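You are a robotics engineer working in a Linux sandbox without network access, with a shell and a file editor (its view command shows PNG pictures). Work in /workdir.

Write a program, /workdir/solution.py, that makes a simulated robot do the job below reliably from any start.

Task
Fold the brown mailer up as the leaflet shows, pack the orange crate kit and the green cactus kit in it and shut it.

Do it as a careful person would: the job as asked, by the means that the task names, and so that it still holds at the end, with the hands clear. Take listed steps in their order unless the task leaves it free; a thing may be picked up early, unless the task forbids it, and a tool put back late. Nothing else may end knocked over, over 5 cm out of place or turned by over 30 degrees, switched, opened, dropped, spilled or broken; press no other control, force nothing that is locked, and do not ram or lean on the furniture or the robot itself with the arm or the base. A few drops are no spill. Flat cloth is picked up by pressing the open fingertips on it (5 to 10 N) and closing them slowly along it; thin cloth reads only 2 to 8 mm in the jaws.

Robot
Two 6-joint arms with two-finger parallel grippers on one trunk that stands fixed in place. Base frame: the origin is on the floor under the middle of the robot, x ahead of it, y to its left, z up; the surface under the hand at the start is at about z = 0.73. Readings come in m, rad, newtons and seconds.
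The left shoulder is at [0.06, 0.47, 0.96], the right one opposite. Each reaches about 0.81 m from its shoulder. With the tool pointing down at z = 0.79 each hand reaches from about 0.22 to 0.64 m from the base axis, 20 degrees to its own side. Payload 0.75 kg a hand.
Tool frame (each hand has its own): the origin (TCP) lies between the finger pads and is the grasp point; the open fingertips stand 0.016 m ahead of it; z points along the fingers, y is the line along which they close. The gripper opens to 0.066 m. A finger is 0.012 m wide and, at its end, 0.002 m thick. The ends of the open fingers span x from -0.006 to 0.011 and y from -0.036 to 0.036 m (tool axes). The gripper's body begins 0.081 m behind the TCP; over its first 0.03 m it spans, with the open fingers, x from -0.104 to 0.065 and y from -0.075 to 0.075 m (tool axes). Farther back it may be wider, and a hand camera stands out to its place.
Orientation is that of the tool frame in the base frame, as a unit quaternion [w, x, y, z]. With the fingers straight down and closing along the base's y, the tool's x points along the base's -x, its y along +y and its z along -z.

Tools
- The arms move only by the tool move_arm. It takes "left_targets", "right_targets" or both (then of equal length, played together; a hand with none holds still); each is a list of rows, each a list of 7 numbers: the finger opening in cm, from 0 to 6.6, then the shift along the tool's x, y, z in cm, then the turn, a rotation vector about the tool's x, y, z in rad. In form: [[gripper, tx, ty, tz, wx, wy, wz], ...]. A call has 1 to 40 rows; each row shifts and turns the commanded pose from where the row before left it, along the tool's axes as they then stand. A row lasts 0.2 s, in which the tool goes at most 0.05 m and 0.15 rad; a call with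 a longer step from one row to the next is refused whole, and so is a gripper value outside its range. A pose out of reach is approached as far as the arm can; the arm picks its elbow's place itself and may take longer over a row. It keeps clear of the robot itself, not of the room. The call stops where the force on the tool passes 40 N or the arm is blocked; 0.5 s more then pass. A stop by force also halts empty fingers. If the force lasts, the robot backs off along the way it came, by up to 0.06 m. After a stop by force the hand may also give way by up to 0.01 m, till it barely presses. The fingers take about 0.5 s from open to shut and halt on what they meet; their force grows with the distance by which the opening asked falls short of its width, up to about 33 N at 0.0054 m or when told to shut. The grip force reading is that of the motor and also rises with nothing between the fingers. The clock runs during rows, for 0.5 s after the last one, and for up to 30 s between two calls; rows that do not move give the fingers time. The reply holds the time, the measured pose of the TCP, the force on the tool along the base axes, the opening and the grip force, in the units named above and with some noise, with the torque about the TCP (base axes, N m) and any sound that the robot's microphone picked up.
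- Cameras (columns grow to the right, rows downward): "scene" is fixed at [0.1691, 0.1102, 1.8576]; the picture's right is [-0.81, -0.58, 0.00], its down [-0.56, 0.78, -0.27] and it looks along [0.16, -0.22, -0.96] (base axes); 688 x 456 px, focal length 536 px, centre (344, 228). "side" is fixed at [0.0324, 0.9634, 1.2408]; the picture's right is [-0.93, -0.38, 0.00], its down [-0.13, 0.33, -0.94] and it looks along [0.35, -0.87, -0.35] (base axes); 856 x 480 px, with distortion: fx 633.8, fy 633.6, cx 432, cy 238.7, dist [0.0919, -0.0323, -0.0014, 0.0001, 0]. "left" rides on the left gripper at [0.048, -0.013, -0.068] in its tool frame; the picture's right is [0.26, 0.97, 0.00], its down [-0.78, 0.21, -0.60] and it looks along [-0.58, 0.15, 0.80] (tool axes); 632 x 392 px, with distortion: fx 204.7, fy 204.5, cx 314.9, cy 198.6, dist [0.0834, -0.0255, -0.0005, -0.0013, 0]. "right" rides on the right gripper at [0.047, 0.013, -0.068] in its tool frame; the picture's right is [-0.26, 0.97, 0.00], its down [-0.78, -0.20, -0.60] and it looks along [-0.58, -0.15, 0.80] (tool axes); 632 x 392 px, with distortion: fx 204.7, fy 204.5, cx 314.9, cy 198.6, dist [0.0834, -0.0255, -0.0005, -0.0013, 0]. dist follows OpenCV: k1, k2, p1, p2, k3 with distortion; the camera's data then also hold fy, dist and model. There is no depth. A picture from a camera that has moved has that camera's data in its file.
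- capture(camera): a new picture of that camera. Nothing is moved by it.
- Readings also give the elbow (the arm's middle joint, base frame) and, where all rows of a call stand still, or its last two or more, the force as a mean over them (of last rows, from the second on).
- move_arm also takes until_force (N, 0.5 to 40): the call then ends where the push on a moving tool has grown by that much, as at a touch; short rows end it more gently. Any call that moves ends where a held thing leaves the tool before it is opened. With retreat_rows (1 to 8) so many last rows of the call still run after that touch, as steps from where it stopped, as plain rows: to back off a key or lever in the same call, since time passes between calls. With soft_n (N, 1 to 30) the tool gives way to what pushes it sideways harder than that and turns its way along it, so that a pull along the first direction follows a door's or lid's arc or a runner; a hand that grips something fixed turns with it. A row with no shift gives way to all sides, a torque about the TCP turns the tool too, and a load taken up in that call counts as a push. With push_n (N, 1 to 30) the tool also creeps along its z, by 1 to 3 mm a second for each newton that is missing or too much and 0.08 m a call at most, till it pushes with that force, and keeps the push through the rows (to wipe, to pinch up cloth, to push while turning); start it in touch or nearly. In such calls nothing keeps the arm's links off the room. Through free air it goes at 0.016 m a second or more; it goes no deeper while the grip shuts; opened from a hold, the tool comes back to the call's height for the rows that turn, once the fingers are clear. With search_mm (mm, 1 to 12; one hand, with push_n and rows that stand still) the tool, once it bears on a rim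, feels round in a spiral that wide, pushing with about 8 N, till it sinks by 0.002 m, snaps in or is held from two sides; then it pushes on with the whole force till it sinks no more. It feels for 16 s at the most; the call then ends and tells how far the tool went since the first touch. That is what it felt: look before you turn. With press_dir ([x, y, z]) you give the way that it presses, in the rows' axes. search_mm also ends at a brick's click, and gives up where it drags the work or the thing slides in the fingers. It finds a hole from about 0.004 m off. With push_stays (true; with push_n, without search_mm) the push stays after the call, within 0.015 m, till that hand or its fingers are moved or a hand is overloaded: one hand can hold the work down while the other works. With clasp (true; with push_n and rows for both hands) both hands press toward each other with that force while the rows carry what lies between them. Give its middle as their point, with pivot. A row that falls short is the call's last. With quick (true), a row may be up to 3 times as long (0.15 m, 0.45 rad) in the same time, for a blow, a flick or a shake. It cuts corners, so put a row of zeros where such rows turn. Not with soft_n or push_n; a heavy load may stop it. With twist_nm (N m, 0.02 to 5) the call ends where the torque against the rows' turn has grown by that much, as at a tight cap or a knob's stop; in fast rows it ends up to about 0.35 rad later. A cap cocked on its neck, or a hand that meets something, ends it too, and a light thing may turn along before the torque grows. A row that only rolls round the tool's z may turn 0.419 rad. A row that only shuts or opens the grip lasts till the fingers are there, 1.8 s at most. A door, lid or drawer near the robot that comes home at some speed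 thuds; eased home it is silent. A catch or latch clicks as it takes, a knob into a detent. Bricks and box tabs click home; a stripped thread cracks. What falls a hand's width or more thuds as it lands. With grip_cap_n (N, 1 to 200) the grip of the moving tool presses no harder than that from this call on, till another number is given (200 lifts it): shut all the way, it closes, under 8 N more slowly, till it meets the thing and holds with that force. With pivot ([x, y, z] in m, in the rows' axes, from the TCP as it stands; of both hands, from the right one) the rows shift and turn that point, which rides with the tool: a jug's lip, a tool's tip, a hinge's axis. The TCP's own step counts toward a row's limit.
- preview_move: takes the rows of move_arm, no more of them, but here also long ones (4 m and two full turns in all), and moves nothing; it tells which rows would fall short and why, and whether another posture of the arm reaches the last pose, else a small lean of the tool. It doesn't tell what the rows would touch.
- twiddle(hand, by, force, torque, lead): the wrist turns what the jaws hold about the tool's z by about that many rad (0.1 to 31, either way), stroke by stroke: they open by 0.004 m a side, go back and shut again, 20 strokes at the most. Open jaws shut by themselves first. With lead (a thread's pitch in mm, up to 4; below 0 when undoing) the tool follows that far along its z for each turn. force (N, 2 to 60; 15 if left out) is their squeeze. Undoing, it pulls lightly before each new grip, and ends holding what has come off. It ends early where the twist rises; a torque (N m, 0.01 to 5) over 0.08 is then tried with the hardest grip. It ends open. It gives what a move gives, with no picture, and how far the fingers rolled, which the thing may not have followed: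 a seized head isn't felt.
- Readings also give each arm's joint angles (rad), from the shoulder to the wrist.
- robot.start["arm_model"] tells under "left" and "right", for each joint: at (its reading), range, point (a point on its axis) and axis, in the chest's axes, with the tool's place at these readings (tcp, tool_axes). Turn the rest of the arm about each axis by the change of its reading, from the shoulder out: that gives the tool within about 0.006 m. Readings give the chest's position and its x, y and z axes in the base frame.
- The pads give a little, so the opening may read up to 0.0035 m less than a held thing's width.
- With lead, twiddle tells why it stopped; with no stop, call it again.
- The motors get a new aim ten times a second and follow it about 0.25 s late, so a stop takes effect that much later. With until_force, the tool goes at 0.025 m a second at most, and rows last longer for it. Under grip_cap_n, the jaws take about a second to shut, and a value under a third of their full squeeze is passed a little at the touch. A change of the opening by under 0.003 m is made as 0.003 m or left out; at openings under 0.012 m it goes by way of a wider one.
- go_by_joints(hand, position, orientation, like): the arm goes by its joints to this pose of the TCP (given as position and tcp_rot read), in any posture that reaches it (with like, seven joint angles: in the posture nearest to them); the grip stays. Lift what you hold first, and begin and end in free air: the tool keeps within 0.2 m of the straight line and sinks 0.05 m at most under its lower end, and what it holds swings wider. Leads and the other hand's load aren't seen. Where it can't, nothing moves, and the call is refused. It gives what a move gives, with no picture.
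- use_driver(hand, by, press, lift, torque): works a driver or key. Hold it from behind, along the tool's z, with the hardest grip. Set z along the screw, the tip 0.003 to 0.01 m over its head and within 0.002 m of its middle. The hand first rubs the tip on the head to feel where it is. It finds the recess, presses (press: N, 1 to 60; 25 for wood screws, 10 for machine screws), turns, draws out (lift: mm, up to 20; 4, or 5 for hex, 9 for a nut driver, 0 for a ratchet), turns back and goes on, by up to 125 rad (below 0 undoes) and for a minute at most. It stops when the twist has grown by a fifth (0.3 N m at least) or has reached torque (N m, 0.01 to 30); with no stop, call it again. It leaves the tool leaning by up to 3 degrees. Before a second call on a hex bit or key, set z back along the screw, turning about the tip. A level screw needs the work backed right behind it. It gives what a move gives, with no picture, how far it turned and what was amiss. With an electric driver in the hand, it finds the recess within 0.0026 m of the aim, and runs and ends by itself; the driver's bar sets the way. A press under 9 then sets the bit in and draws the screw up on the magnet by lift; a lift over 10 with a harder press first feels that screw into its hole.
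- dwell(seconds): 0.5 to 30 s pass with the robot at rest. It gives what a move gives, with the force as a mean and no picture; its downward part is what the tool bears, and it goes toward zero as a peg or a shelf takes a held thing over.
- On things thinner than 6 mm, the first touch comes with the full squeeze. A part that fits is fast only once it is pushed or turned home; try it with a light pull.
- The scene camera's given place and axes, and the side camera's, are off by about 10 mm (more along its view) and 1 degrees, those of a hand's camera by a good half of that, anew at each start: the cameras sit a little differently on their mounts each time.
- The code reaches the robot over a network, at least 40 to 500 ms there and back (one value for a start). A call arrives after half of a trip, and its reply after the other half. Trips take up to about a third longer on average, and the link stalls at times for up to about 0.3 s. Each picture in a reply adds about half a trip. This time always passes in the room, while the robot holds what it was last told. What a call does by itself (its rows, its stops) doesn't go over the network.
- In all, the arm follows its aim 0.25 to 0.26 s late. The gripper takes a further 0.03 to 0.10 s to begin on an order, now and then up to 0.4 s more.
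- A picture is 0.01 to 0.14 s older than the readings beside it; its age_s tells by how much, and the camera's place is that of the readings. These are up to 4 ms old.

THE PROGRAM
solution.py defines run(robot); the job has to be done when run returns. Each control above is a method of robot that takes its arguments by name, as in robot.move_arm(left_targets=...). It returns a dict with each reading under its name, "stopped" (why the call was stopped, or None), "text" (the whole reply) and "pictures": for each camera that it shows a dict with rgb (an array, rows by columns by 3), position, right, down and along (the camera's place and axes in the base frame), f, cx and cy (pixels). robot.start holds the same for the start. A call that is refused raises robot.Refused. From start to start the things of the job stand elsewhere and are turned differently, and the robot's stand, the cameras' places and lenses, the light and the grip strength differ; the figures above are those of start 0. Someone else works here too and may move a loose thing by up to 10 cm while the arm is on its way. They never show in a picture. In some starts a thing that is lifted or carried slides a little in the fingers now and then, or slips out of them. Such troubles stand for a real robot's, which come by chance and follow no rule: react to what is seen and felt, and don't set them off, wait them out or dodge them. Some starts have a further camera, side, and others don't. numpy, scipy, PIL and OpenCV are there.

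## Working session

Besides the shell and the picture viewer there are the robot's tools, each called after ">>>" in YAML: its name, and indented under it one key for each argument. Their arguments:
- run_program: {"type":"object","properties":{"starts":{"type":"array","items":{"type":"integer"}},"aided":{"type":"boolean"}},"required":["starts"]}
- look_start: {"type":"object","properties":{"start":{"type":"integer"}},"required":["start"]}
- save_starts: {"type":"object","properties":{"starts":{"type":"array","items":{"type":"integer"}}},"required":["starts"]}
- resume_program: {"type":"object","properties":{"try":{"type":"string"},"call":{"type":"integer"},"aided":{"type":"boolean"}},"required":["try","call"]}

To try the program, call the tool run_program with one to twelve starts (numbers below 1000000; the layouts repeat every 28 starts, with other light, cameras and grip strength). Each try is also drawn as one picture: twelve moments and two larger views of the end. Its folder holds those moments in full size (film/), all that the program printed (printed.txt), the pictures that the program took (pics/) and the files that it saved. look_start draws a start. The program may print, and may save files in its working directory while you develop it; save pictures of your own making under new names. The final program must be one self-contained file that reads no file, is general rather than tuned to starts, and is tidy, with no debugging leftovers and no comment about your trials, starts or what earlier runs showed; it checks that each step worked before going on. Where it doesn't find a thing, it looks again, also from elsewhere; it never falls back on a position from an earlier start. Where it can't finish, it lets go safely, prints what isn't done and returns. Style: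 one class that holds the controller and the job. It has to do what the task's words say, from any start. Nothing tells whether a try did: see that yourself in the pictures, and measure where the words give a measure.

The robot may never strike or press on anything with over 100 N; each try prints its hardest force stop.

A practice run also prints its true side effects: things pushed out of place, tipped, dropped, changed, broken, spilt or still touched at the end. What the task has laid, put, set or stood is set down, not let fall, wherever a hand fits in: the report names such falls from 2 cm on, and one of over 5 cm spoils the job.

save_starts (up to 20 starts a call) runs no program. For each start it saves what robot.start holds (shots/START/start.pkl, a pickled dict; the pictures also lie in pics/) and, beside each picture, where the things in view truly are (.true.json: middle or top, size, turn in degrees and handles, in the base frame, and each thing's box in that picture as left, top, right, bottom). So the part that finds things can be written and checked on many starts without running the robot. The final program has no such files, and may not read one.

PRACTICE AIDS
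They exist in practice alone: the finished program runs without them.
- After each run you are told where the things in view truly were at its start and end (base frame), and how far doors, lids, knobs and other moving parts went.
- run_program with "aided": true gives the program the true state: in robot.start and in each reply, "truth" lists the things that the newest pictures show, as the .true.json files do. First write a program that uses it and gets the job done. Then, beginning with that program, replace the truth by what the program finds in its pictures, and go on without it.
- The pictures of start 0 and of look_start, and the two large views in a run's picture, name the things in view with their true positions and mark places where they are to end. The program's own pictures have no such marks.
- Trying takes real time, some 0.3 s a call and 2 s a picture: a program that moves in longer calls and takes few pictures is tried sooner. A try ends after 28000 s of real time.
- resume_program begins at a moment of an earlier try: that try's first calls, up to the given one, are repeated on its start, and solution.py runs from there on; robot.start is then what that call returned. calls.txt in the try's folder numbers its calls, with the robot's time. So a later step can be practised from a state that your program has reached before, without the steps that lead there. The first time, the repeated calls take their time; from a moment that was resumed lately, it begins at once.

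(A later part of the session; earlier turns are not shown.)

```bash
cd /workdir; cat dev/dbg.py dev/exp1.py dev/exp2.py dev/exp5.py dev/exp6.py; cat dev/L; cat tmp/d2.py; cat tmp/F
```

```text
import pickle,os,glob,time
from core import *
import core
np.set_printoptions(precision=1,suppress=True,linewidth=170)
class Spy:
    def __init__(s,robot,dev): s._r=robot; s._d=dev; s.start=robot.start; s.Refused=robot.Refused
    def __getattr__(s,n):
        f=getattr(s._r,n)
        def g(**k):
            r=f(**k); s._d.spy(n,k,r); return r
        return g
def start_no(): return int(os.getcwd().split('start')[-1].split('_')[0])
class Dev(Packer):
    def __init__(s,robot):
        s.out=open('log.txt','w'); s.truth={}; s.seen={}; s.log=[]; s.pics={}; s.ncall=0; s.tagname=''
        s.spy('start',{},robot.start); Packer.__init__(s,Spy(robot,s))
    def p(s,*a): print(*a,file=s.out,flush=True)
    def spy(s,n,k,r):
        if n!='start': s.ncall+=1
        if 'truth' in r:
            s.seen={t['name'].replace('brown mailer ',''):t for t in r['truth']}; s.truth.update(s.seen)
        if r.get('stopped'): s.p('   STOPPED',r['stopped'][:110])
        for l in r.get('text','').split('\n'):
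            if any(w in l for w in('sound','heard','short','click','reach')): s.p('   TEXT',l[:200])
        if n=='capture':
            c=k['camera']; p=r['pictures'][c]; name=f'{len(s.pics):02d}{s.tagname}_{c}'
            s.pics[name]=dict(p,truth=r.get('truth'),alltruth=dict(s.truth),joints={h:s.joints[h].copy() for h in HANDS},state=s.state.copy(),spread=s.spread.copy(),fold=dict(s.fold),tcp={h:s.read_tcp(h) for h in HANDS},gaps={h:s.readings[h+'_finger_gap'] for h in HANDS},shoulder=s.shoulder)
            cv2.imwrite(f'p_{name}.png',p['rgb'][:,:,::-1])
        else: s.log.append({a:b for a,b in r.items() if a not in('pictures','text','arm_model')})
    def pic(s,c,tag=''):
        s.tagname=tag; p=s.robot.capture(camera=c)['pictures'][c]; s.tagname=''; return p
    def save(s): pickle.dump((s.log,s.pics),open('log.pkl','wb'))
    def angles(s):
        return ' '.join(f"{''.join(w[0] for w in n.split()) if ' ' in n else n}={t['now']:.0f}" for n,t in sorted(s.seen.items()) if 'now' in t and abs(t['now'])>.5)
    def true_box(s):
        t=s.truth['brown mailer']; return pose([*t['centre'][:2],.73],turn(2,t['yaw']))
    def q(s,tag=''):
        m=s.truth.get('brown mailer',{}); s.p(f"{s.ncall} {s.readings['clock']:.0f}s",tag,'|',*m.get('centre',[]),m.get('yaw'),m.get('tilt'),s.angles())
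    def err(s,h):
        T=s.tip(h);G=s.goal[h][0]; return f"{h[0]} e{(T-G)[:3,3]*1000} r{np.degrees(rotvec(T[:3,:3]@G[:3,:3].T))} F{np.array(s.readings[h+'_ft_force'])}"
    SKIP=('robot','out','log','pics','readings','truth','seen')
    def mark(s,name):
        pickle.dump({k:v for k,v in s.__dict__.items() if k not in s.SKIP}|{'truth':s.truth},open(f'ck_{name}.pkl','wb')); s.p(f'CHECKPOINT {name} call {s.ncall} clock {s.readings["clock"]}')
    def load(s,run,name):
        f=glob.glob(f'/workdir/runs/{run}*/ck_{name}.pkl'); assert len(f)==1,f
        t=s.truth; s.__dict__.update(pickle.load(open(f[0],'rb'))); s.truth.update(t); s.note(s.readings)
def lean(az,el,roll=0):
    """tool pointing toward azimuth az, el below level; roll 0: hand camera underneath/behind, rail level"""
    return turn(2,az)@turn(1,90+el)@turn(2,roll)
def _probe(s,tag): s.q(tag); s.p('     ',s.err('left'),'|',s.err('right'))
Dev.probe=_probe
def _dwell(s,t): s.note(s.robot.dwell(seconds=t))
Dev.dwell=_dwell
def _sync(s,reset=False):
    """stand-in for a look: moves the estimate by what the box has truly moved"""
    m=s.truth['brown mailer']; t=np.array([*m['centre'][:2],rad(m['yaw'])])
    if reset: s.gauge=s.state[-3:]-t; s.gauge[2]=0
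    else: s.state[-3:]=t+s.gauge
Dev.sync=_sync
LONG={'front':'front wall','back':'back wall','lid':'lid','tuck':'tuck flap'}
for h in HANDS: LONG.update({f'{h} outer':f'{h} outer wall',f'{h} top':f'{h} wall top',f'{h} inner':f'{h} inner wall',f'{h} wing':f'{h} lid wing',f'{h} front ear':f'{h} front ear',f'{h} back ear':f'{h} back ear'})
def _readfold(s,*names):
    for n in names or LONG:
        if LONG[n] in s.truth: s.fold[n]=s.truth[LONG[n]]['now']
Dev.readfold=_readfold
from core import *
VIEWS=[((120,0,170),180,90,45),((150,40,60),180,90,0),((130,90,70),180,85,-55),((110,30,75),205,58,50),((140,30,60),180,85,130),((120,30,85),95,62,40)]
def calibrate(d):
    sc=d.capture('scene'); s,*g=d.find_blank(sc,True); d.state[-3:]=g; d.doubt(.03,5); d.measure_flat(sc)
    pics=[]
    for v in VIEWS:
        d.fly(gap=OPEN,**{h:d.spot(h,*v) for h in HANDS}); d.move(rest=1,**{h:d.goal[h][0] for h in HANDS})
        for h in HANDS: pics.append(d.capture(h))
    for rnd in range(2):
        d.spread=np.diag(SPREAD**2); d.doubt(.03,5)
        for h in HANDS: d.measure_fingers([p for p in pics if p['camera']==h])
        d.measure_flat(sc); L=[]
        for i,p in enumerate(pics):
            g=d.find_blank(p,False)[1:] if i<2 and rnd==0 else None
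            L.append(d.measure_flat(p,g))
        d.p('calib',np.array(L)*100,d.state[-3:]*1000)
def relook(d,h):
    d.doubt(.003,1.5); l=d.measure_flat(d.capture(h)); d.p('relook',f'{l:.2f}',d.state[-3:]*[1000,1000,57.3]); d.q()
def start(d,x=.345):
    d.fly(left=d.spot('left',(100,0,100)),right=d.spot('right',(170,0,100)))
    d.hold('left',d.spot('left',(40,0,3),185,65,80)); d.q('held')
    d.drag('left',np.r_[x-d.state[-3],0,0]); d.q('dragged')
def steps(d,keys,n,speed=.07,tag=''):
    for i in range(0,len(keys),n): d.move(speed=speed,right=keys[i:i+n]); d.q(tag+' '+d.err('right'))
def front(d):
    start(d,.395); d.lift('left',by=25)
    d.hold('left',d.spot('left',(55,45,3),195,50,10))
    d.fly(gap=OPEN,right=d.spot('right',(45,-80,70),90,79,-90)); relook(d,'right')
    key=d.swinger('right',(45,-56.5),270,-90)
    d.pry('right','left',key,63.5,85); d.q('released'); d.pic('side')
    d.move(speed=.1,right=[key(80,45),key(78,12,gap=.05),key(52,20,gap=.05)]); d.q('under')
    steps(d,[key(52,a,gap=.04) for a in range(30,171,10)],3); d.pic('side')
    d.move(speed=.1,right=[key(52,a,gap=.04) for a in range(160,59,-20)]); d.q('back'); d.pic('side')
def scoop(d,upto=150):
    T=[(0,(95,183),42,180),(10,(85,175),36,182),(20,(72,165),26,190),(35,(60,150),16,200),(60,(55,135),10,205),(90,(50,120),12,203),(120,(50,113),22,195),(150,(50,110),34,190)]
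    keys=[d.spot('right',(150,183,4),180,42,0)]
    for a in range(0,upto+1,10):
        x,y,el,az=[np.interp(a,[t[0] for t in T],v) for v in np.array([(*t[1],t[2],t[3]) for t in T]).T]
        p=folded('back',(x,y,-3),{'back':a}); p[2]=max(p[2],4); keys.append(d.spot('right',p,az,el,0))
    return keys
def back(d):
    start(d); d.lift('left',by=25)
    d.hold('left',d.spot('left',(40,165,3),140,52,50))
    d.fly(gap=OPEN,right=d.spot('right',(135,120,70),180,79,90)); relook(d,'right')
    d.pry('right','left',d.swinger('right',(76.5,183),0,90),55.5,80); d.q('released'); d.lift('left',by=30)
    keys=scoop(d)
    d.fly(gap=0,right=shifted(keys[0],mm(0,-10,50)),left=d.spot('left',(75,-42,33),190,43,0))
    d.hold('left',d.spot('left',(75,-42,3),190,43,0)); d.fly(right=keys[0]); d.mark('scoop')
    steps(d,keys[1:7],2); d.pic('side'); steps(d,keys[7:],2);d.pic('side')
    d.move(speed=.1,right=keys[::-1][1:10]); d.q('back'); d.pic('side')
def side(d):
    start(d); d.lift('left',by=25)
    d.hold('left',d.spot('left',(40,0,3),185,55,85))
    d.fly(gap=OPEN,right=d.spot('right',(190,-20,70),180,79,90)); relook(d,'right')
    key=d.swinger('right',(154.5,0),0,90)
    d.pry('right','left',key,65,75); d.q('released'); d.pic('side')
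    d.move(speed=.1,right=[key(80,45),key(78,5),key(52,12)]); d.q('under')
    steps(d,[key(52,a,gap=.045) for a in range(20,171,15)],2); d.pic('side')
    d.move(speed=.1,right=[key(52,a,gap=.045) for a in range(150,29,-20)]); d.q('back'); d.pic('side')
from core import *
from exp1 import calibrate,relook,VIEWS
def start(d,x=.34,y=-.03):
    d.fly(left=d.spot('left',(100,0,100)),right=d.spot('right',(170,0,100)))
    d.hold('left',d.spot('left',(30,45,3),185,65,80)); d.q('held')
    d.drag('left',np.r_[x-d.state[-3],y-d.state[-2],0]); d.q('dragged'); d.lift('left',by=25)
def steps(d,keys,n,speed=.07,tag='',hand='right',**k):
    for i in range(0,len(keys),n): d.move(speed=speed,**{hand:keys[i:i+n]},**k); d.q(tag+' '+d.err(hand)+f" g{d.readings[hand+'_finger_gap']*1000:.1f}")
def pinch_wing(d,lean,y=180):
    key=d.swinger('right','wing',y+3,90); pitch0=d.fold.get('back',0)+d.fold.get('lid',0)
    def wk(back,pitch,gap=0,depth=22):
        return d.spot('right',d.on('right','wing',(76.5+depth,y,1.5),{'back':back,'lid':pitch-back,'wing':90}),90,90-(pitch-pitch0)-lean,0),gap
    d.move(speed=.15,right=[key(75,45,15),key(72,8),key(45,15)]); d.q('under')
    d.fold['right wing']=90; b=d.fold.get('back',0)
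    d.move(speed=.08,right=[key(45,a,gap=g) for a,g in((35,.06),(55,.05),(70,.04))]+[wk(b,pitch0,.02,30),wk(b,pitch0,.012),wk(b,pitch0,0)],rest=4)
    d.q(f"pinched g{d.readings['right_finger_gap']*1000:.1f} f{d.readings['right_grasp_force']}")
    return wk
def lift_lid(d,top=70):
    d.hold('left',d.spot('left',(40,170,3),150,55,60))
    d.fly(gap=OPEN,right=d.spot('right',(135,120,70),180,79,90)); relook(d,'right'); d.sync(True)
    d.pry('right','left',d.swinger('right','wing',183,90),55.5,80); d.q('released'); d.fold['right wing']=36
    wk=pinch_wing(d,6)
    d.lift('left',by=30); d.hold('left',d.spot('left',(45,5,3),190,50,10))
    steps(d,[wk(a,a*.9) for a in np.linspace(0,top,8)[1:]],4); steps(d,[wk(a,a*.95) for a in np.linspace(top,30,5)[1:]],4)
    d.move(right=wk(30,29,.03),rest=2); d.q('opened'); d.fold.update({'back':30,'right wing':45})
    d.move(right=[wk(30,29,.05,75)]); d.q('left it'); d.pic('right')
    d.drag('left',np.r_[.392-d.state[-3],-.015,0]); d.q('dragged'); d.sync(); d.lift('left',by=25); d.mark('lid')
def pry_front(d):
    d.fly(gap=OPEN,right=[d.spot('right',(130,20,150),180,85,45),d.spot('right',(130,-60,100),90,79,-90)],left=d.spot('left',(50,0,70),200,60,100))
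    d.hold('left',d.spot('left',(-20,11,3),205,59,205))
    d.fly(gap=OPEN,right=d.spot('right',(55,-90,60),90,79,-90)); d.sync(); d.pic('right')
    d.pry('right','left',d.swinger('right','front',42,-90),63.5,80); d.q('released'); d.fold['front']=36; d.pic('right'); d.mark('pried')
def front(d,holder,top=170):
    d.lift('left',by=40); d.sync(); d.hold('left',d.spot('left',*holder))
    key=d.swinger('right','front',55,-90)
    if d.fold['back']>50: d.fly(gap=OPEN,right=[d.spot('right',(130,-30,150),180,85,45),d.spot('right',(100,-80,100),90,79,-90)])
    d.move(speed=.1,right=[key(80,45),key(76,12),key(52,20)]); d.q('under'); d.fold['front']=0
    steps(d,[key(52,a,gap=.025 if a>50 else .04) for a in range(30,top+1,10)],3); d.dwell(2); d.q('top')
    d.move(speed=.1,right=[key(54,a,gap=.03) for a in range(top-10,69,-20)]+[key(80,70)]); d.q('back'); d.fold['front']=80
    d.fly(right=d.spot('right',(130,-70,130),90,79,-90)); d.pic('right'); d.pic('scene'); d.q(); d.mark('front')
def back(d,top=165,pitch=80):
    d.fly(gap=OPEN,right=d.spot('right',(160,-30,150),180,85,45))
    d.lift('left',by=75); d.sync(); d.fly(left=[d.spot('left',(62,-20,80),105,85,86),d.spot('left',(62,-22,30),105,85,86)]); d.hold('left',d.spot('left',(62,-27,3),105,65,86))
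    d.fly(gap=OPEN,right=d.spot('right',(125,100,150),180,85,90)); d.pic('right'); d.readfold('back','lid'); d.q()
    wk=pinch_wing(d,9,172); b=d.fold['back']
    steps(d,[wk(a,np.interp(a,[b,80,top],[b,65,pitch])) for a in np.linspace(b,top,13)[1:]],3); d.dwell(2); d.q('top'); d.pic('scene')
    steps(d,[wk(a,np.interp(a,[82,top],[50,pitch])) for a in np.linspace(top,82,8)[1:]],4)
    d.move(right=wk(82,50,.03),rest=2); d.q('opened')
    d.fold.update({'back':80,'lid':-35,'right wing':45})
    d.move(right=[wk(82,50,.05,75)]); d.q('left it'); d.pic('scene'); d.pic('right'); d.mark('back')
def A(d): start(d); lift_lid(d); pry_front(d); front(d,((48,23,3),226,61,192)); back(d)
def B(d): start(d); lift_lid(d); pry_front(d); back(d); front(d,((68,32,3),161,58,100))
from core import *
from exp1 import calibrate,relook,VIEWS
from exp2 import steps,pinch_wing
from exp3 import PUSH
P=dict(wall=25,ear=4,inner=12,outer=12,grip=15,eartop=152,s=38)
def start(d,x=.338,y=-.045):
    d.fly(left=d.spot('left',(100,0,100)),right=d.spot('right',(170,0,100)))
    d.hold('left',d.spot('left',(20,45,3),185,68,80)); d.q('held')
    d.drag('left',np.r_[x-d.state[-3],y-d.state[-2],0]); d.q('dragged'); d.lift('left',by=25)
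def lift_lid(d,top=98):
    d.hold('left',d.spot('left',(40,170,3),150,57,60))
    d.fly(gap=OPEN,right=d.spot('right',(135,120,70),180,79,90)); relook(d,'right'); d.sync(True)
    d.pry('right','left',d.swinger('right','wing',183,90),55.5,80); d.q('released'); d.fold['right wing']=36
    wk=pinch_wing(d,6)
    d.lift('left',by=30); d.hold('left',d.spot('left',(55,-20,3),175,58,0))
    def at(a):
        p=d.on('right','wing',(76.5+22,180,1.5),{'back':a,'wing':90}); return d.spot('right',p,90,84-.62*a,0),0
    steps(d,[at(a) for a in np.linspace(0,top,11)[1:]],10); d.dwell(4); steps(d,[at(a) for a in np.linspace(top,45,6)[1:]],5)
    d.move(right=(at(45)[0],.03),rest=2); d.fold.update({'back':42,'right wing':52})
    d.move(right=[(at(45)[0]@pose(mm(0,0,-60)),.05)]); d.q('left it'); d.pic('right'); d.sync()
    d.drag('left',np.r_[.378-d.state[-3],-.05-d.state[-2],0]); d.q('dragged'); d.sync(); d.lift('left',by=40); d.mark('lid')
def lever(d,h,name,place,roll,reach,top=38,grip=15,down=26):
    _,point,axis,_=PANELS[own('right',name)]; out=np.array([-axis[1],axis[0],0])
    az=np.degrees(np.arctan2(-out[1],-out[0]))
    key=lambda r,z,sl:d.swinger(h,name,place,roll,sl)(r,0,z)[0]
    F=[0,0,-down]; G=lambda:f"g{d.readings[h+'_finger_gap']*1000:.1f} f{d.readings[h+'_grasp_force']} "+d.err(h)
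    d.fly(gap=OPEN,**{h:key(reach+9,20,81)}); d.move(speed=.04,**{h:[key(reach+9,-1.5,81),key(reach-9,-1.5,81)]}); d.q('edge '+G())
    pad=d.tip(h); across=pad[:3,1]*np.sign(pad[:3,1]@d.toward(h,out)); o=pad[:3,3]+across*.033; o[2]=TABLE
    def at(a):
        R=d.spot(h,(0,0,0),az,87.4+a,roll)[:3,:3]; ac=R[:,1]*np.sign(R[:,1]@d.toward(h,out))
        return pose(o-ac*.033 if a<0 else o-d.toward(h,out)*.0655+[0,0,.003]+ac*.0325,R)
    d.move(**{h:[(at(-5),OPEN,np.multiply(F,.5)),(at(-2),OPEN,F),(at(0),OPEN,F)]}); d.q('down '+G())
    d.move(rest=2,grip=9,**{h:(at(0),.054,F)}); d.q("squeezed "+G())
    d.move(rest=1,grip=grip,**{h:(at(1.5),.054,F)}); d.q("1.5 "+G())
    for A in((4,7),(10,14),(20,26),(32,top)):
        d.move(**{h:[(at(a),.054,F) for a in A]}); d.q(f"a{A[-1]} "+G())
    d.dwell(4); d.move(**{h:[(at(a),.054,F) for a in (30,22)]}); d.move(grip=200,rest=2,**{h:[(at(20),OPEN,F)]}); d.q('opened')
    d.move(speed=.1,**{h:[at(20),shifted(at(8),d.toward(h,out*.008)+[0,0,.03])]}); d.q('left it')
def lever_front(d):
    d.fly(gap=OPEN,left=d.spot('left',(170,-20,110),180,80,0),right=[d.spot('right',(130,0,130),180,85,0),d.spot('right',(60,-80,80),90,85,-90)])
    d.sync(); d.pic('right'); lever(d,'right','front',45,-90,63.5,grip=P['grip']); d.fold['front']=20; d.fly(right=d.spot('right',(110,-70,100),90,85,-90)); d.pic('right'); d.mark('pried')
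def back(d,top=150):
    d.sync(); d.readfold('back'); b=d.fold['back']
    def at(a,x=48,off=3):
        r,az,sl,roll=[np.interp(a,PUSH[:,0],c) for c in PUSH.T[1:]]
        push=np.interp(a,[b,90,115,130],[0,2,2.5,5])
        return d.spot('right',d.on('right','back',(x,56.5+r,-off),{'back':a,'lid':0}),az,sl,roll),0,push*d.toward('right',turn(0,a)[:,2])
    d.fly(gap=0,right=[d.spot('right',(150,0,120),190,60,60),d.spot('right',(170,80,110),190,30,40),at(b-10,160)[0]])
    d.fly(gap=0,left=d.spot('left',(30,-35,80),90,65,-90)); d.hold('left',d.spot('left',(0,-30,3),90,58,-90),18); d.pic('left'); d.pic('right')
    d.move(speed=.1,right=[at(b-10)[0]]); d.q('in'); d.fold.update(back=0)
    steps(d,[at(a) for a in np.linspace(b,top,13)],13); d.dwell(P['wall']); d.q('top '+d.err('left'))
    steps(d,[at(a)[0] for a in np.linspace(top,72,8)[1:]],8,speed=.1); d.move(right=at(72,160)[0])
    d.fold.update({'back':88,'lid':-15}); d.q('out'); d.pic('left'); d.pic('right'); d.lift('left',by=70); d.mark('back')
def sweeper(d,h,name,place,roll,reach,depth=12):
    def at(a,gap=OPEN,slope=79,off=0,depth=depth):
        key=d.swinger(h,name,place,roll,slope)
        if a>=slope: return key(reach-depth,a-np.degrees(off/(reach-depth)),gap=gap)
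        T,g,f=key(reach,a,gap=gap); ac=T[:3,1]*np.sign(T[2,1]); T=shifted(T,T[:3,2]*depth/1000-ac*off/1000)
        low=TABLE+.001-(T[:3,3]-ac*gap/2)[2]
        return shifted(T,[0,0,max(low,0)]),g,f
    return at
def front(d,top=146):
    d.sync(); d.readfold('back','lid','front'); f=d.fold['front']
    d.fly(left=d.spot('left',(55,-95,80),90,79,-90),right=[d.spot('right',(180,40,110),190,40,50),d.spot('right',(100,20,90),180,55,80)])
    d.hold('right',d.spot('right',(70,22,3),178,56,83))
    at=sweeper(d,'left','front',55,-90,63.5)
    d.move(speed=.1,left=[at(f,off=9,depth=-25),at(f,off=9)]); d.q('under'); d.fold['front']=0
    steps(d,[at(a,gap=np.interp(a,[40,90],[OPEN,.025])) for a in np.linspace(f,top,16)],4,hand='left'); d.dwell(P['wall']); d.q('top')
    d.move(speed=.1,left=[at(a,.025) for a in np.linspace(top,75,6)[1:]]+[at(75,.025,depth=-25)]); d.q('back'); d.fold['front']=88
    d.fly(left=d.spot('left',(130,-70,130),90,79,-90)); d.lift('right',by=75); d.pic('left'); d.pic('right'); d.pic('scene'); d.q(); d.mark('front')
def ear(d,h,name,holder):
    o=HANDS[h=='left']; s=1 if name=='back ear' else -1; d.sync(); top=P['eartop']
    az1,sl1,roll=(125,67,0) if s>0 else (215,57,120)
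    def at(a,z=0,r=42):
        az=np.interp(a,[90,165],[180,az1]); sl=np.interp(a,[30,90,165],[60,66,sl1])
        return shifted(d.spot(h,d.on(h,name,(85+r,s*73,-3),{name:a,'back':90,'front':90}),az,sl,roll+az-180),mm(0,0,z))
    d.fly(gap=0,**{h:[d.spot(h,(150,0,100),180,65,roll)],o:d.spot(o,(holder[0]+20,holder[1],100),*holder[2:])})
    d.hold(o,d.spot(o,(*holder[:2],3),*holder[2:]))
    d.fly(**{h:[shifted(at(-32,45,50),d.toward(h,mm(30,0,0))),at(-32,0,50)]}); d.fold[own(h,name)]=-90
    steps(d,[at(a) for a in np.linspace(-15,top,12)],6,hand=h); d.dwell(P['ear']); d.q('top')
    d.move(speed=.1,**{h:[at(a) for a in np.linspace(top,72,6)[1:]]}); d.fold[own(h,name)]=88
    d.fly(**{h:shifted(at(72,80),d.toward(h,mm(30,0,0)))}); d.q('done'); d.pic(h); d.lift(o,by=80); d.pic(o)
def ears(d):
    ear(d,'right','back ear',(58,-10,180,60,180)); ear(d,'right','front ear',(58,-10,180,60,180)); d.mark('ears1')
    ear(d,'left','back ear',(38,-14,180,72,180)); ear(d,'left','front ear',(38,-14,180,72,180)); d.pic('scene'); d.mark('ears')
def side(d,h,holder=(34,-10,180,79,180)):
    o=HANDS[h=='left']; d.sync()
    d.fly(gap=OPEN,**{h:d.spot(h,(190,0,110),180,79,90),o:d.spot(o,(holder[0]+5,holder[1],100),*holder[2:])})
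    d.hold(o,d.spot(o,(*holder[:2],3),*holder[2:])); d.pic(h)
    d.pry(h,o,d.swinger(h,'inner',0,90),62,66,10); d.q('released')
    at0=sweeper(d,h,'inner',0,90,62,14); at=lambda a,**k:at0(a,np.interp(a,[40,100,150],[OPEN,.034,.024]),np.interp(a,[90,150],[79,65]),**k)
    d.move(speed=.1,**{h:[at(25,off=10,depth=-10),at(25,off=10)]})
    steps(d,[at(a) for a in np.linspace(28,158,14)],7,hand=h); d.dwell(P['inner']); d.q('top')
    d.move(speed=.12,**{h:[at(a) for a in (130,110,90,75)]}); d.fly(gap=OPEN,**{h:d.spot(h,(150,0,78),180,79,90)}); d.q('L'); d.fold[own(h,'inner')]=95; d.pic(h)
    from exp4 import swing
    at=swing(d,h,o,'outer',0,90,71.5,90,[(35,71.5,79,66),(65,60,79,66),(88,60,65,66)],n=8); d.dwell(P['outer']); d.q('top'); d.pic(h)
    d.move(speed=.12,**{h:[at(a,0) for a in (70,55,45)]}); d.q('down')
    d.fly(**{h:[d.spot(h,(130,0,115),180,70,90)]}); d.q('clear'); d.fold[own(h,'outer')]=55; d.pic(h); d.mark(h+'L')
def jaws(d,h,outer,inner,y=0):
    """tips at these (x,z)"""
    v=np.subtract(inner,outer); sl=90-np.degrees(np.arctan2(v[1],-v[0])); m=np.add(inner,outer)/2
    return d.spot(h,(m[0],y,m[1]),180,sl,90)@pose(rotation=turn(1,np.interp(sl,[55,80],[0,-15]))),norm(v)/1000
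def roll(d,h):
    s=P['s']
    def tips(a,rel,u):
        e=lambda t:np.array([np.cos(rad(t)),np.sin(rad(t))]); c=np.array([88,1.5])
        return c+u*e(a)+1.5*e(a-90),c+70*e(a)+s*e(a+rel)+1.5*e(a+rel-90)
    def at(a,rel,u): return jaws(d,h,*tips(a,rel,u))
    T,g=at(55,98,58); d.fly(gap=g,**{h:[d.spot(h,(170,0,115),180,50,90),T@pose(mm(0,0,-35))]})
    d.fold[own(h,'outer')]=0
    steps(d,[(T,g),at(72,100,52),at(89,105,46),at(89.5,120,42),at(90,135,38),at(90,150,34),at(90,162,32),jaws(d,h,(89.5,31),(79,31))],1,hand=h,tag='roll',rest=1); d.pic(h)
    T=jaws(d,h,(89.5,31),(80.5,31))[0]
    d.move(rest=3,**{h:(T,.0)}); d.q(f"squeezed {d.readings[h+'_finger_gap']} "+d.err(h))
    for f in (10,20): d.move(rest=2,**{h:(T,0,[0,0,-f])}); d.q(f'down {f} '+d.err(h))
    d.dwell(8); d.q('dwelt'); d.mark(h+'squeezed')
    d.move(**{h:T}); d.move(rest=2,**{h:(T,.04)}); d.q('opened'); d.fly(**{h:shifted(T,mm(0,0,80))}); d.q('up'); d.pic(h); d.pic('scene'); d.mark(h+'done')
def A(d): start(d); lift_lid(d); lever_front(d); back(d); front(d); ears(d); side(d,'right'); roll(d,'right')
from core import *
from exp1 import calibrate,relook,VIEWS
from exp2 import steps,pinch_wing
from exp3 import PUSH
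from exp4 import swing
from exp5 import start,lift_lid,sweeper,jaws
import exp5
P=dict(eartop=158,s=38,down=19)
def need(d,name,least):
    d.readfold(name)
    if d.fold[name]<least and not hasattr(d,'snaps'): raise SystemExit(d.p('FAILED',name,d.fold[name]))
def hold2(d,h,frame,gap=.04,force=18):
    d.fly(gap=gap,**{h:shifted(frame,mm(0,0,25))}); d.move(speed=.06,**{h:[frame,(frame,gap,[0,0,-force])]})
def lever_front(d):
    d.fly(gap=OPEN,left=d.spot('left',(170,-20,110),180,80,0),right=[d.spot('right',(130,0,130),180,85,0),d.spot('right',(60,-80,80),90,85,-90)])
    d.sync(); d.pic('right'); exp5.lever(d,'right','front',45,-90,63.5,grip=15,down=P['down']); d.fold['front']=18; d.fly(right=d.spot('right',(110,-70,100),90,85,-90)); d.pic('right'); need(d,'front',12); d.mark('pried')
def back(d,top=165):
    d.sync(); d.readfold('back'); b=d.fold['back']
    def at(a,x=48,off=3):
        r,az,sl,roll=[np.interp(a,PUSH[:,0],c) for c in PUSH.T[1:]]
        push=np.interp(a,[b,90,115,130],[0,2,2.5,5])
        return d.spot('right',d.on('right','back',(x,56.5+r,-off),{'back':a,'lid':0}),az,sl,roll),0,push*d.toward('right',turn(0,a)[:,2])
    d.fly(gap=0,right=[d.spot('right',(150,0,120),190,60,60),d.spot('right',(170,80,110),190,30,40),at(b-10,160)[0]])
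    d.fly(gap=0,left=d.spot('left',(30,-35,80),90,65,-90)); d.hold('left',d.spot('left',(0,-40,3),90,56,-90),20); d.pic('left'); d.pic('right')
    d.move(speed=.1,right=[at(b-10)[0]]); d.fold.update(back=0)
    steps(d,[at(a) for a in np.linspace(b,top,14)],14); d.dwell(8); d.q('top '+d.err('left'))
    steps(d,[at(a)[0] for a in np.linspace(top,66,8)[1:]],8,speed=.1); d.move(right=at(66,160)[0])
    d.fold.update({'back':77,'lid':-10}); d.q('out'); d.pic('left'); d.pic('right'); d.lift('left',by=70); need(d,'back',70); d.mark('back')
def front(d,top=160):
    d.sync(); d.readfold('back','lid','front'); f=d.fold['front']
    d.fly(left=d.spot('left',(55,-95,80),90,79,-90),right=[d.spot('right',(180,40,110),190,40,50),d.spot('right',(100,20,90),180,55,80)])
    d.hold('right',d.spot('right',(70,24,3),178,56,83),22)
    at=sweeper(d,'left','front',55,-90,63.5,14)
    d.move(speed=.1,left=[at(f,off=9,depth=-25),at(f,off=9)]); d.fold['front']=0
    def push(a):
        T,g,_=at(a,gap=np.interp(a,[40,90],[OPEN,.025])); return T,g,d.toward('left',np.interp(a,[f,35,90,150],[0,3,3,3])*turn(0,-a)[:,2]+[0,np.interp(a,[f,35,70],[1.5,2,0]),0])
    steps(d,[push(a) for a in np.linspace(f,top,16)],4,hand='left'); d.dwell(8); d.q('top')
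    d.move(speed=.1,left=[at(a,.025) for a in np.linspace(top,68,6)[1:]]+[at(68,.025,depth=-25)]); d.fold['front']=77
    d.fly(left=d.spot('left',(130,-70,130),90,79,-90)); d.lift('right',by=75); d.pic('left'); d.pic('right'); d.pic('scene'); d.q(); need(d,'front',65); d.mark('front')
def ear(d,h,name):
    s=1 if name=='back ear' else -1; d.sync(); top=P['eartop']
    def at(a,r=40,out=0,z=0):
        p=d.on(h,name,(85+r,s*(56.5+36),-3),{name:a})
        return shifted(d.spot(h,p,180+s*np.interp(a,[0,90,150],[8,-5,-8]),26,0),d.toward(h,mm(out,0,z)))
    d.fly(gap=0,**{h:[at(-28,38,55,25),at(-28,38)]}); d.fold[own(h,name)]=-90
    steps(d,[at(a) for a in np.linspace(-10,top,12)],6,hand=h); d.dwell(2); d.q('top')
    d.move(speed=.12,**{h:[at(a) for a in np.linspace(top,72,5)[1:]]+[at(72,40,70,25)]}); d.fold[own(h,name)]=88; d.q('done'); d.pic(h); need(d,own(h,name),70)
def ears(d,h,holder):
    o=HANDS[h=='left']; d.sync(); d.readfold('back','lid','front')
    d.fly(**{h:[d.spot(h,(160,0,110),180,60,60),d.spot(h,(190,30,75),180,26,0)],o:d.spot(o,(holder[0]+20,holder[1],100),*holder[2:])})
    hold2(d,o,d.spot(o,(*holder[:2],3),*holder[2:])); d.pic(h); d.pic(o)
    ear(d,h,'back ear'); ear(d,h,'front ear'); d.lift(o,by=85); d.pic(o); d.pic('scene'); d.mark(h+'ears')
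def side(d,h,holder=(36,-8,180,76,180)):
    o=HANDS[h=='left']; d.sync()
    d.fly(gap=OPEN,**{h:d.spot(h,(190,0,110),180,79,90),o:d.spot(o,(holder[0]+5,holder[1],100),*holder[2:])})
    hold2(d,o,d.spot(o,(*holder[:2],3),*holder[2:])); d.pic(h)
    d.pry(h,o,d.swinger(h,'inner',0,90),62,78,10); d.q('released'); need(d,own(h,'inner'),18)
    at0=sweeper(d,h,'inner',0,90,62,14); at=lambda a,**k:at0(a,np.interp(a,[40,100,150],[OPEN,.034,.024]),np.interp(a,[90,150],[79,65]),**k)
    d.move(speed=.1,**{h:[at(25,off=10,depth=-10),at(25,off=10)]})
    steps(d,[at(a) for a in np.linspace(28,160,14)],14,hand=h); d.dwell(2); d.q('top')
    d.move(speed=.12,**{h:[at(a) for a in (130,110,90,75)]}); d.fly(gap=OPEN,**{h:d.spot(h,(150,0,78),180,79,90)}); d.q('L'); d.fold[own(h,'inner')]=88; d.pic(h)
    at=swing(d,h,o,'outer',0,90,71.5,92,[(35,71.5,79,66),(65,60,79,66),(88,60,65,66)],n=16); d.dwell(4); d.q('top'); d.pic(h)
    d.move(speed=.12,**{h:[at(a,0) for a in (70,55,42)]})
    d.fly(**{h:[d.spot(h,(140,0,115),180,70,90)]}); d.q('clear'); d.fold[own(h,'outer')]=50; d.pic(h); need(d,own(h,'outer'),40); d.mark(h+'L')
def roll(d,h):
    s=P['s']; d.sync()
    def tips(a,rel,u):
        e=lambda t:np.array([np.cos(rad(t)),np.sin(rad(t))]); c=np.array([88,1.5])
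        return c+u*e(a)+1.5*e(a-90),c+70*e(a)+s*e(a+rel)+1.5*e(a+rel-90)
    def at(a,rel,u): return jaws(d,h,*tips(a,rel,u))
    T,g=jaws(d,h,(131,35),(102,76)); d.fly(gap=g,**{h:[d.spot(h,(175,0,110),180,45,90),T@pose(mm(0,0,-40))]})
    d.fold[own(h,'outer')]=0
    steps(d,[(T,g),jaws(d,h,(112,47),(80,76)),jaws(d,h,(89.5,48),(52,74)),at(90,105,46),at(90,120,42),at(90,135,38),at(90,150,34),at(90,162,32),jaws(d,h,(89.5,31),(79,31))],1,hand=h,tag='roll',rest=1); d.pic(h)
    T=jaws(d,h,(89.5,31),(80.5,31))[0]
    d.move(rest=3,**{h:(T,.0)}); d.q(f"squeezed {d.readings[h+'_finger_gap']} "+d.err(h)); d.mark(h+'squeezed')
    for f in (10,20): d.move(rest=2,**{h:(T,0,[0,0,-f])}); d.q(f'down {f} '+d.err(h))
    d.pic(h); d.pic(HANDS[h=='left'])
def B(d): lever_front(d); back(d); front(d); ears(d,'right',(55,-10,180,62,180)); side(d,'right'); roll(d,'right')
#!/bin/bash
# L run [from] [to]: compact log
f=$(ls -d /workdir/runs/$(printf %03d ${1%%_*})_*${2:-}* | head -1)/log.txt
sed -E 's/ r\[[^]]*\]//g; s/\[ +/[/g; s/ +/ /g; s/ \]/]/g; s/ 0\.73[12] / /' $f | cut -c1-230 | sed -n "${3:-1},${4:-400}p"
import sys,os; sys.path.insert(0,'/workdir/dev')
from geo import *
import importlib
X=importlib.import_module(os.environ.get('X','exp4'))
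class D(Dry,Packer):
    def q(s,*a): pass
    def pic(s,*a): pass
    def err(s,h): return ''
    def dwell(s,t): pass
    def p(s,*a): pass
    def mark(s,*a): pass
    def sync(s,*a): pass
    def readfold(s,*a): pass
X.relook=lambda *a:None
d=D(R0(21)); d.verbose=bool(os.environ.get('V')); d.begin(.38,-.045,-90)
UP={'back':75,'lid':-12,'front':75,'right wing':65}|{f'{h} {e} ear':87 for h in HANDS for e in('front','back')}
d.fly(gap=OPEN,**{h:d.spot(h,(150,0,170),180,85,90) for h in HANDS})
for f in sys.argv[1:]:
    print('==',f); exec(f if '(' in f or '=' in f else f'X.{f}(d)'); print(d.rows*.2,'s')
if os.environ.get('SHOW'): d.show(*map(int,os.environ['SHOW'].split(',')))
#!/bin/bash
sed -E 's/ [lr]\.f[+-]\/[lr][fb]e=[0-9-]+//g' | awk 'NF>4 || /==/'
```

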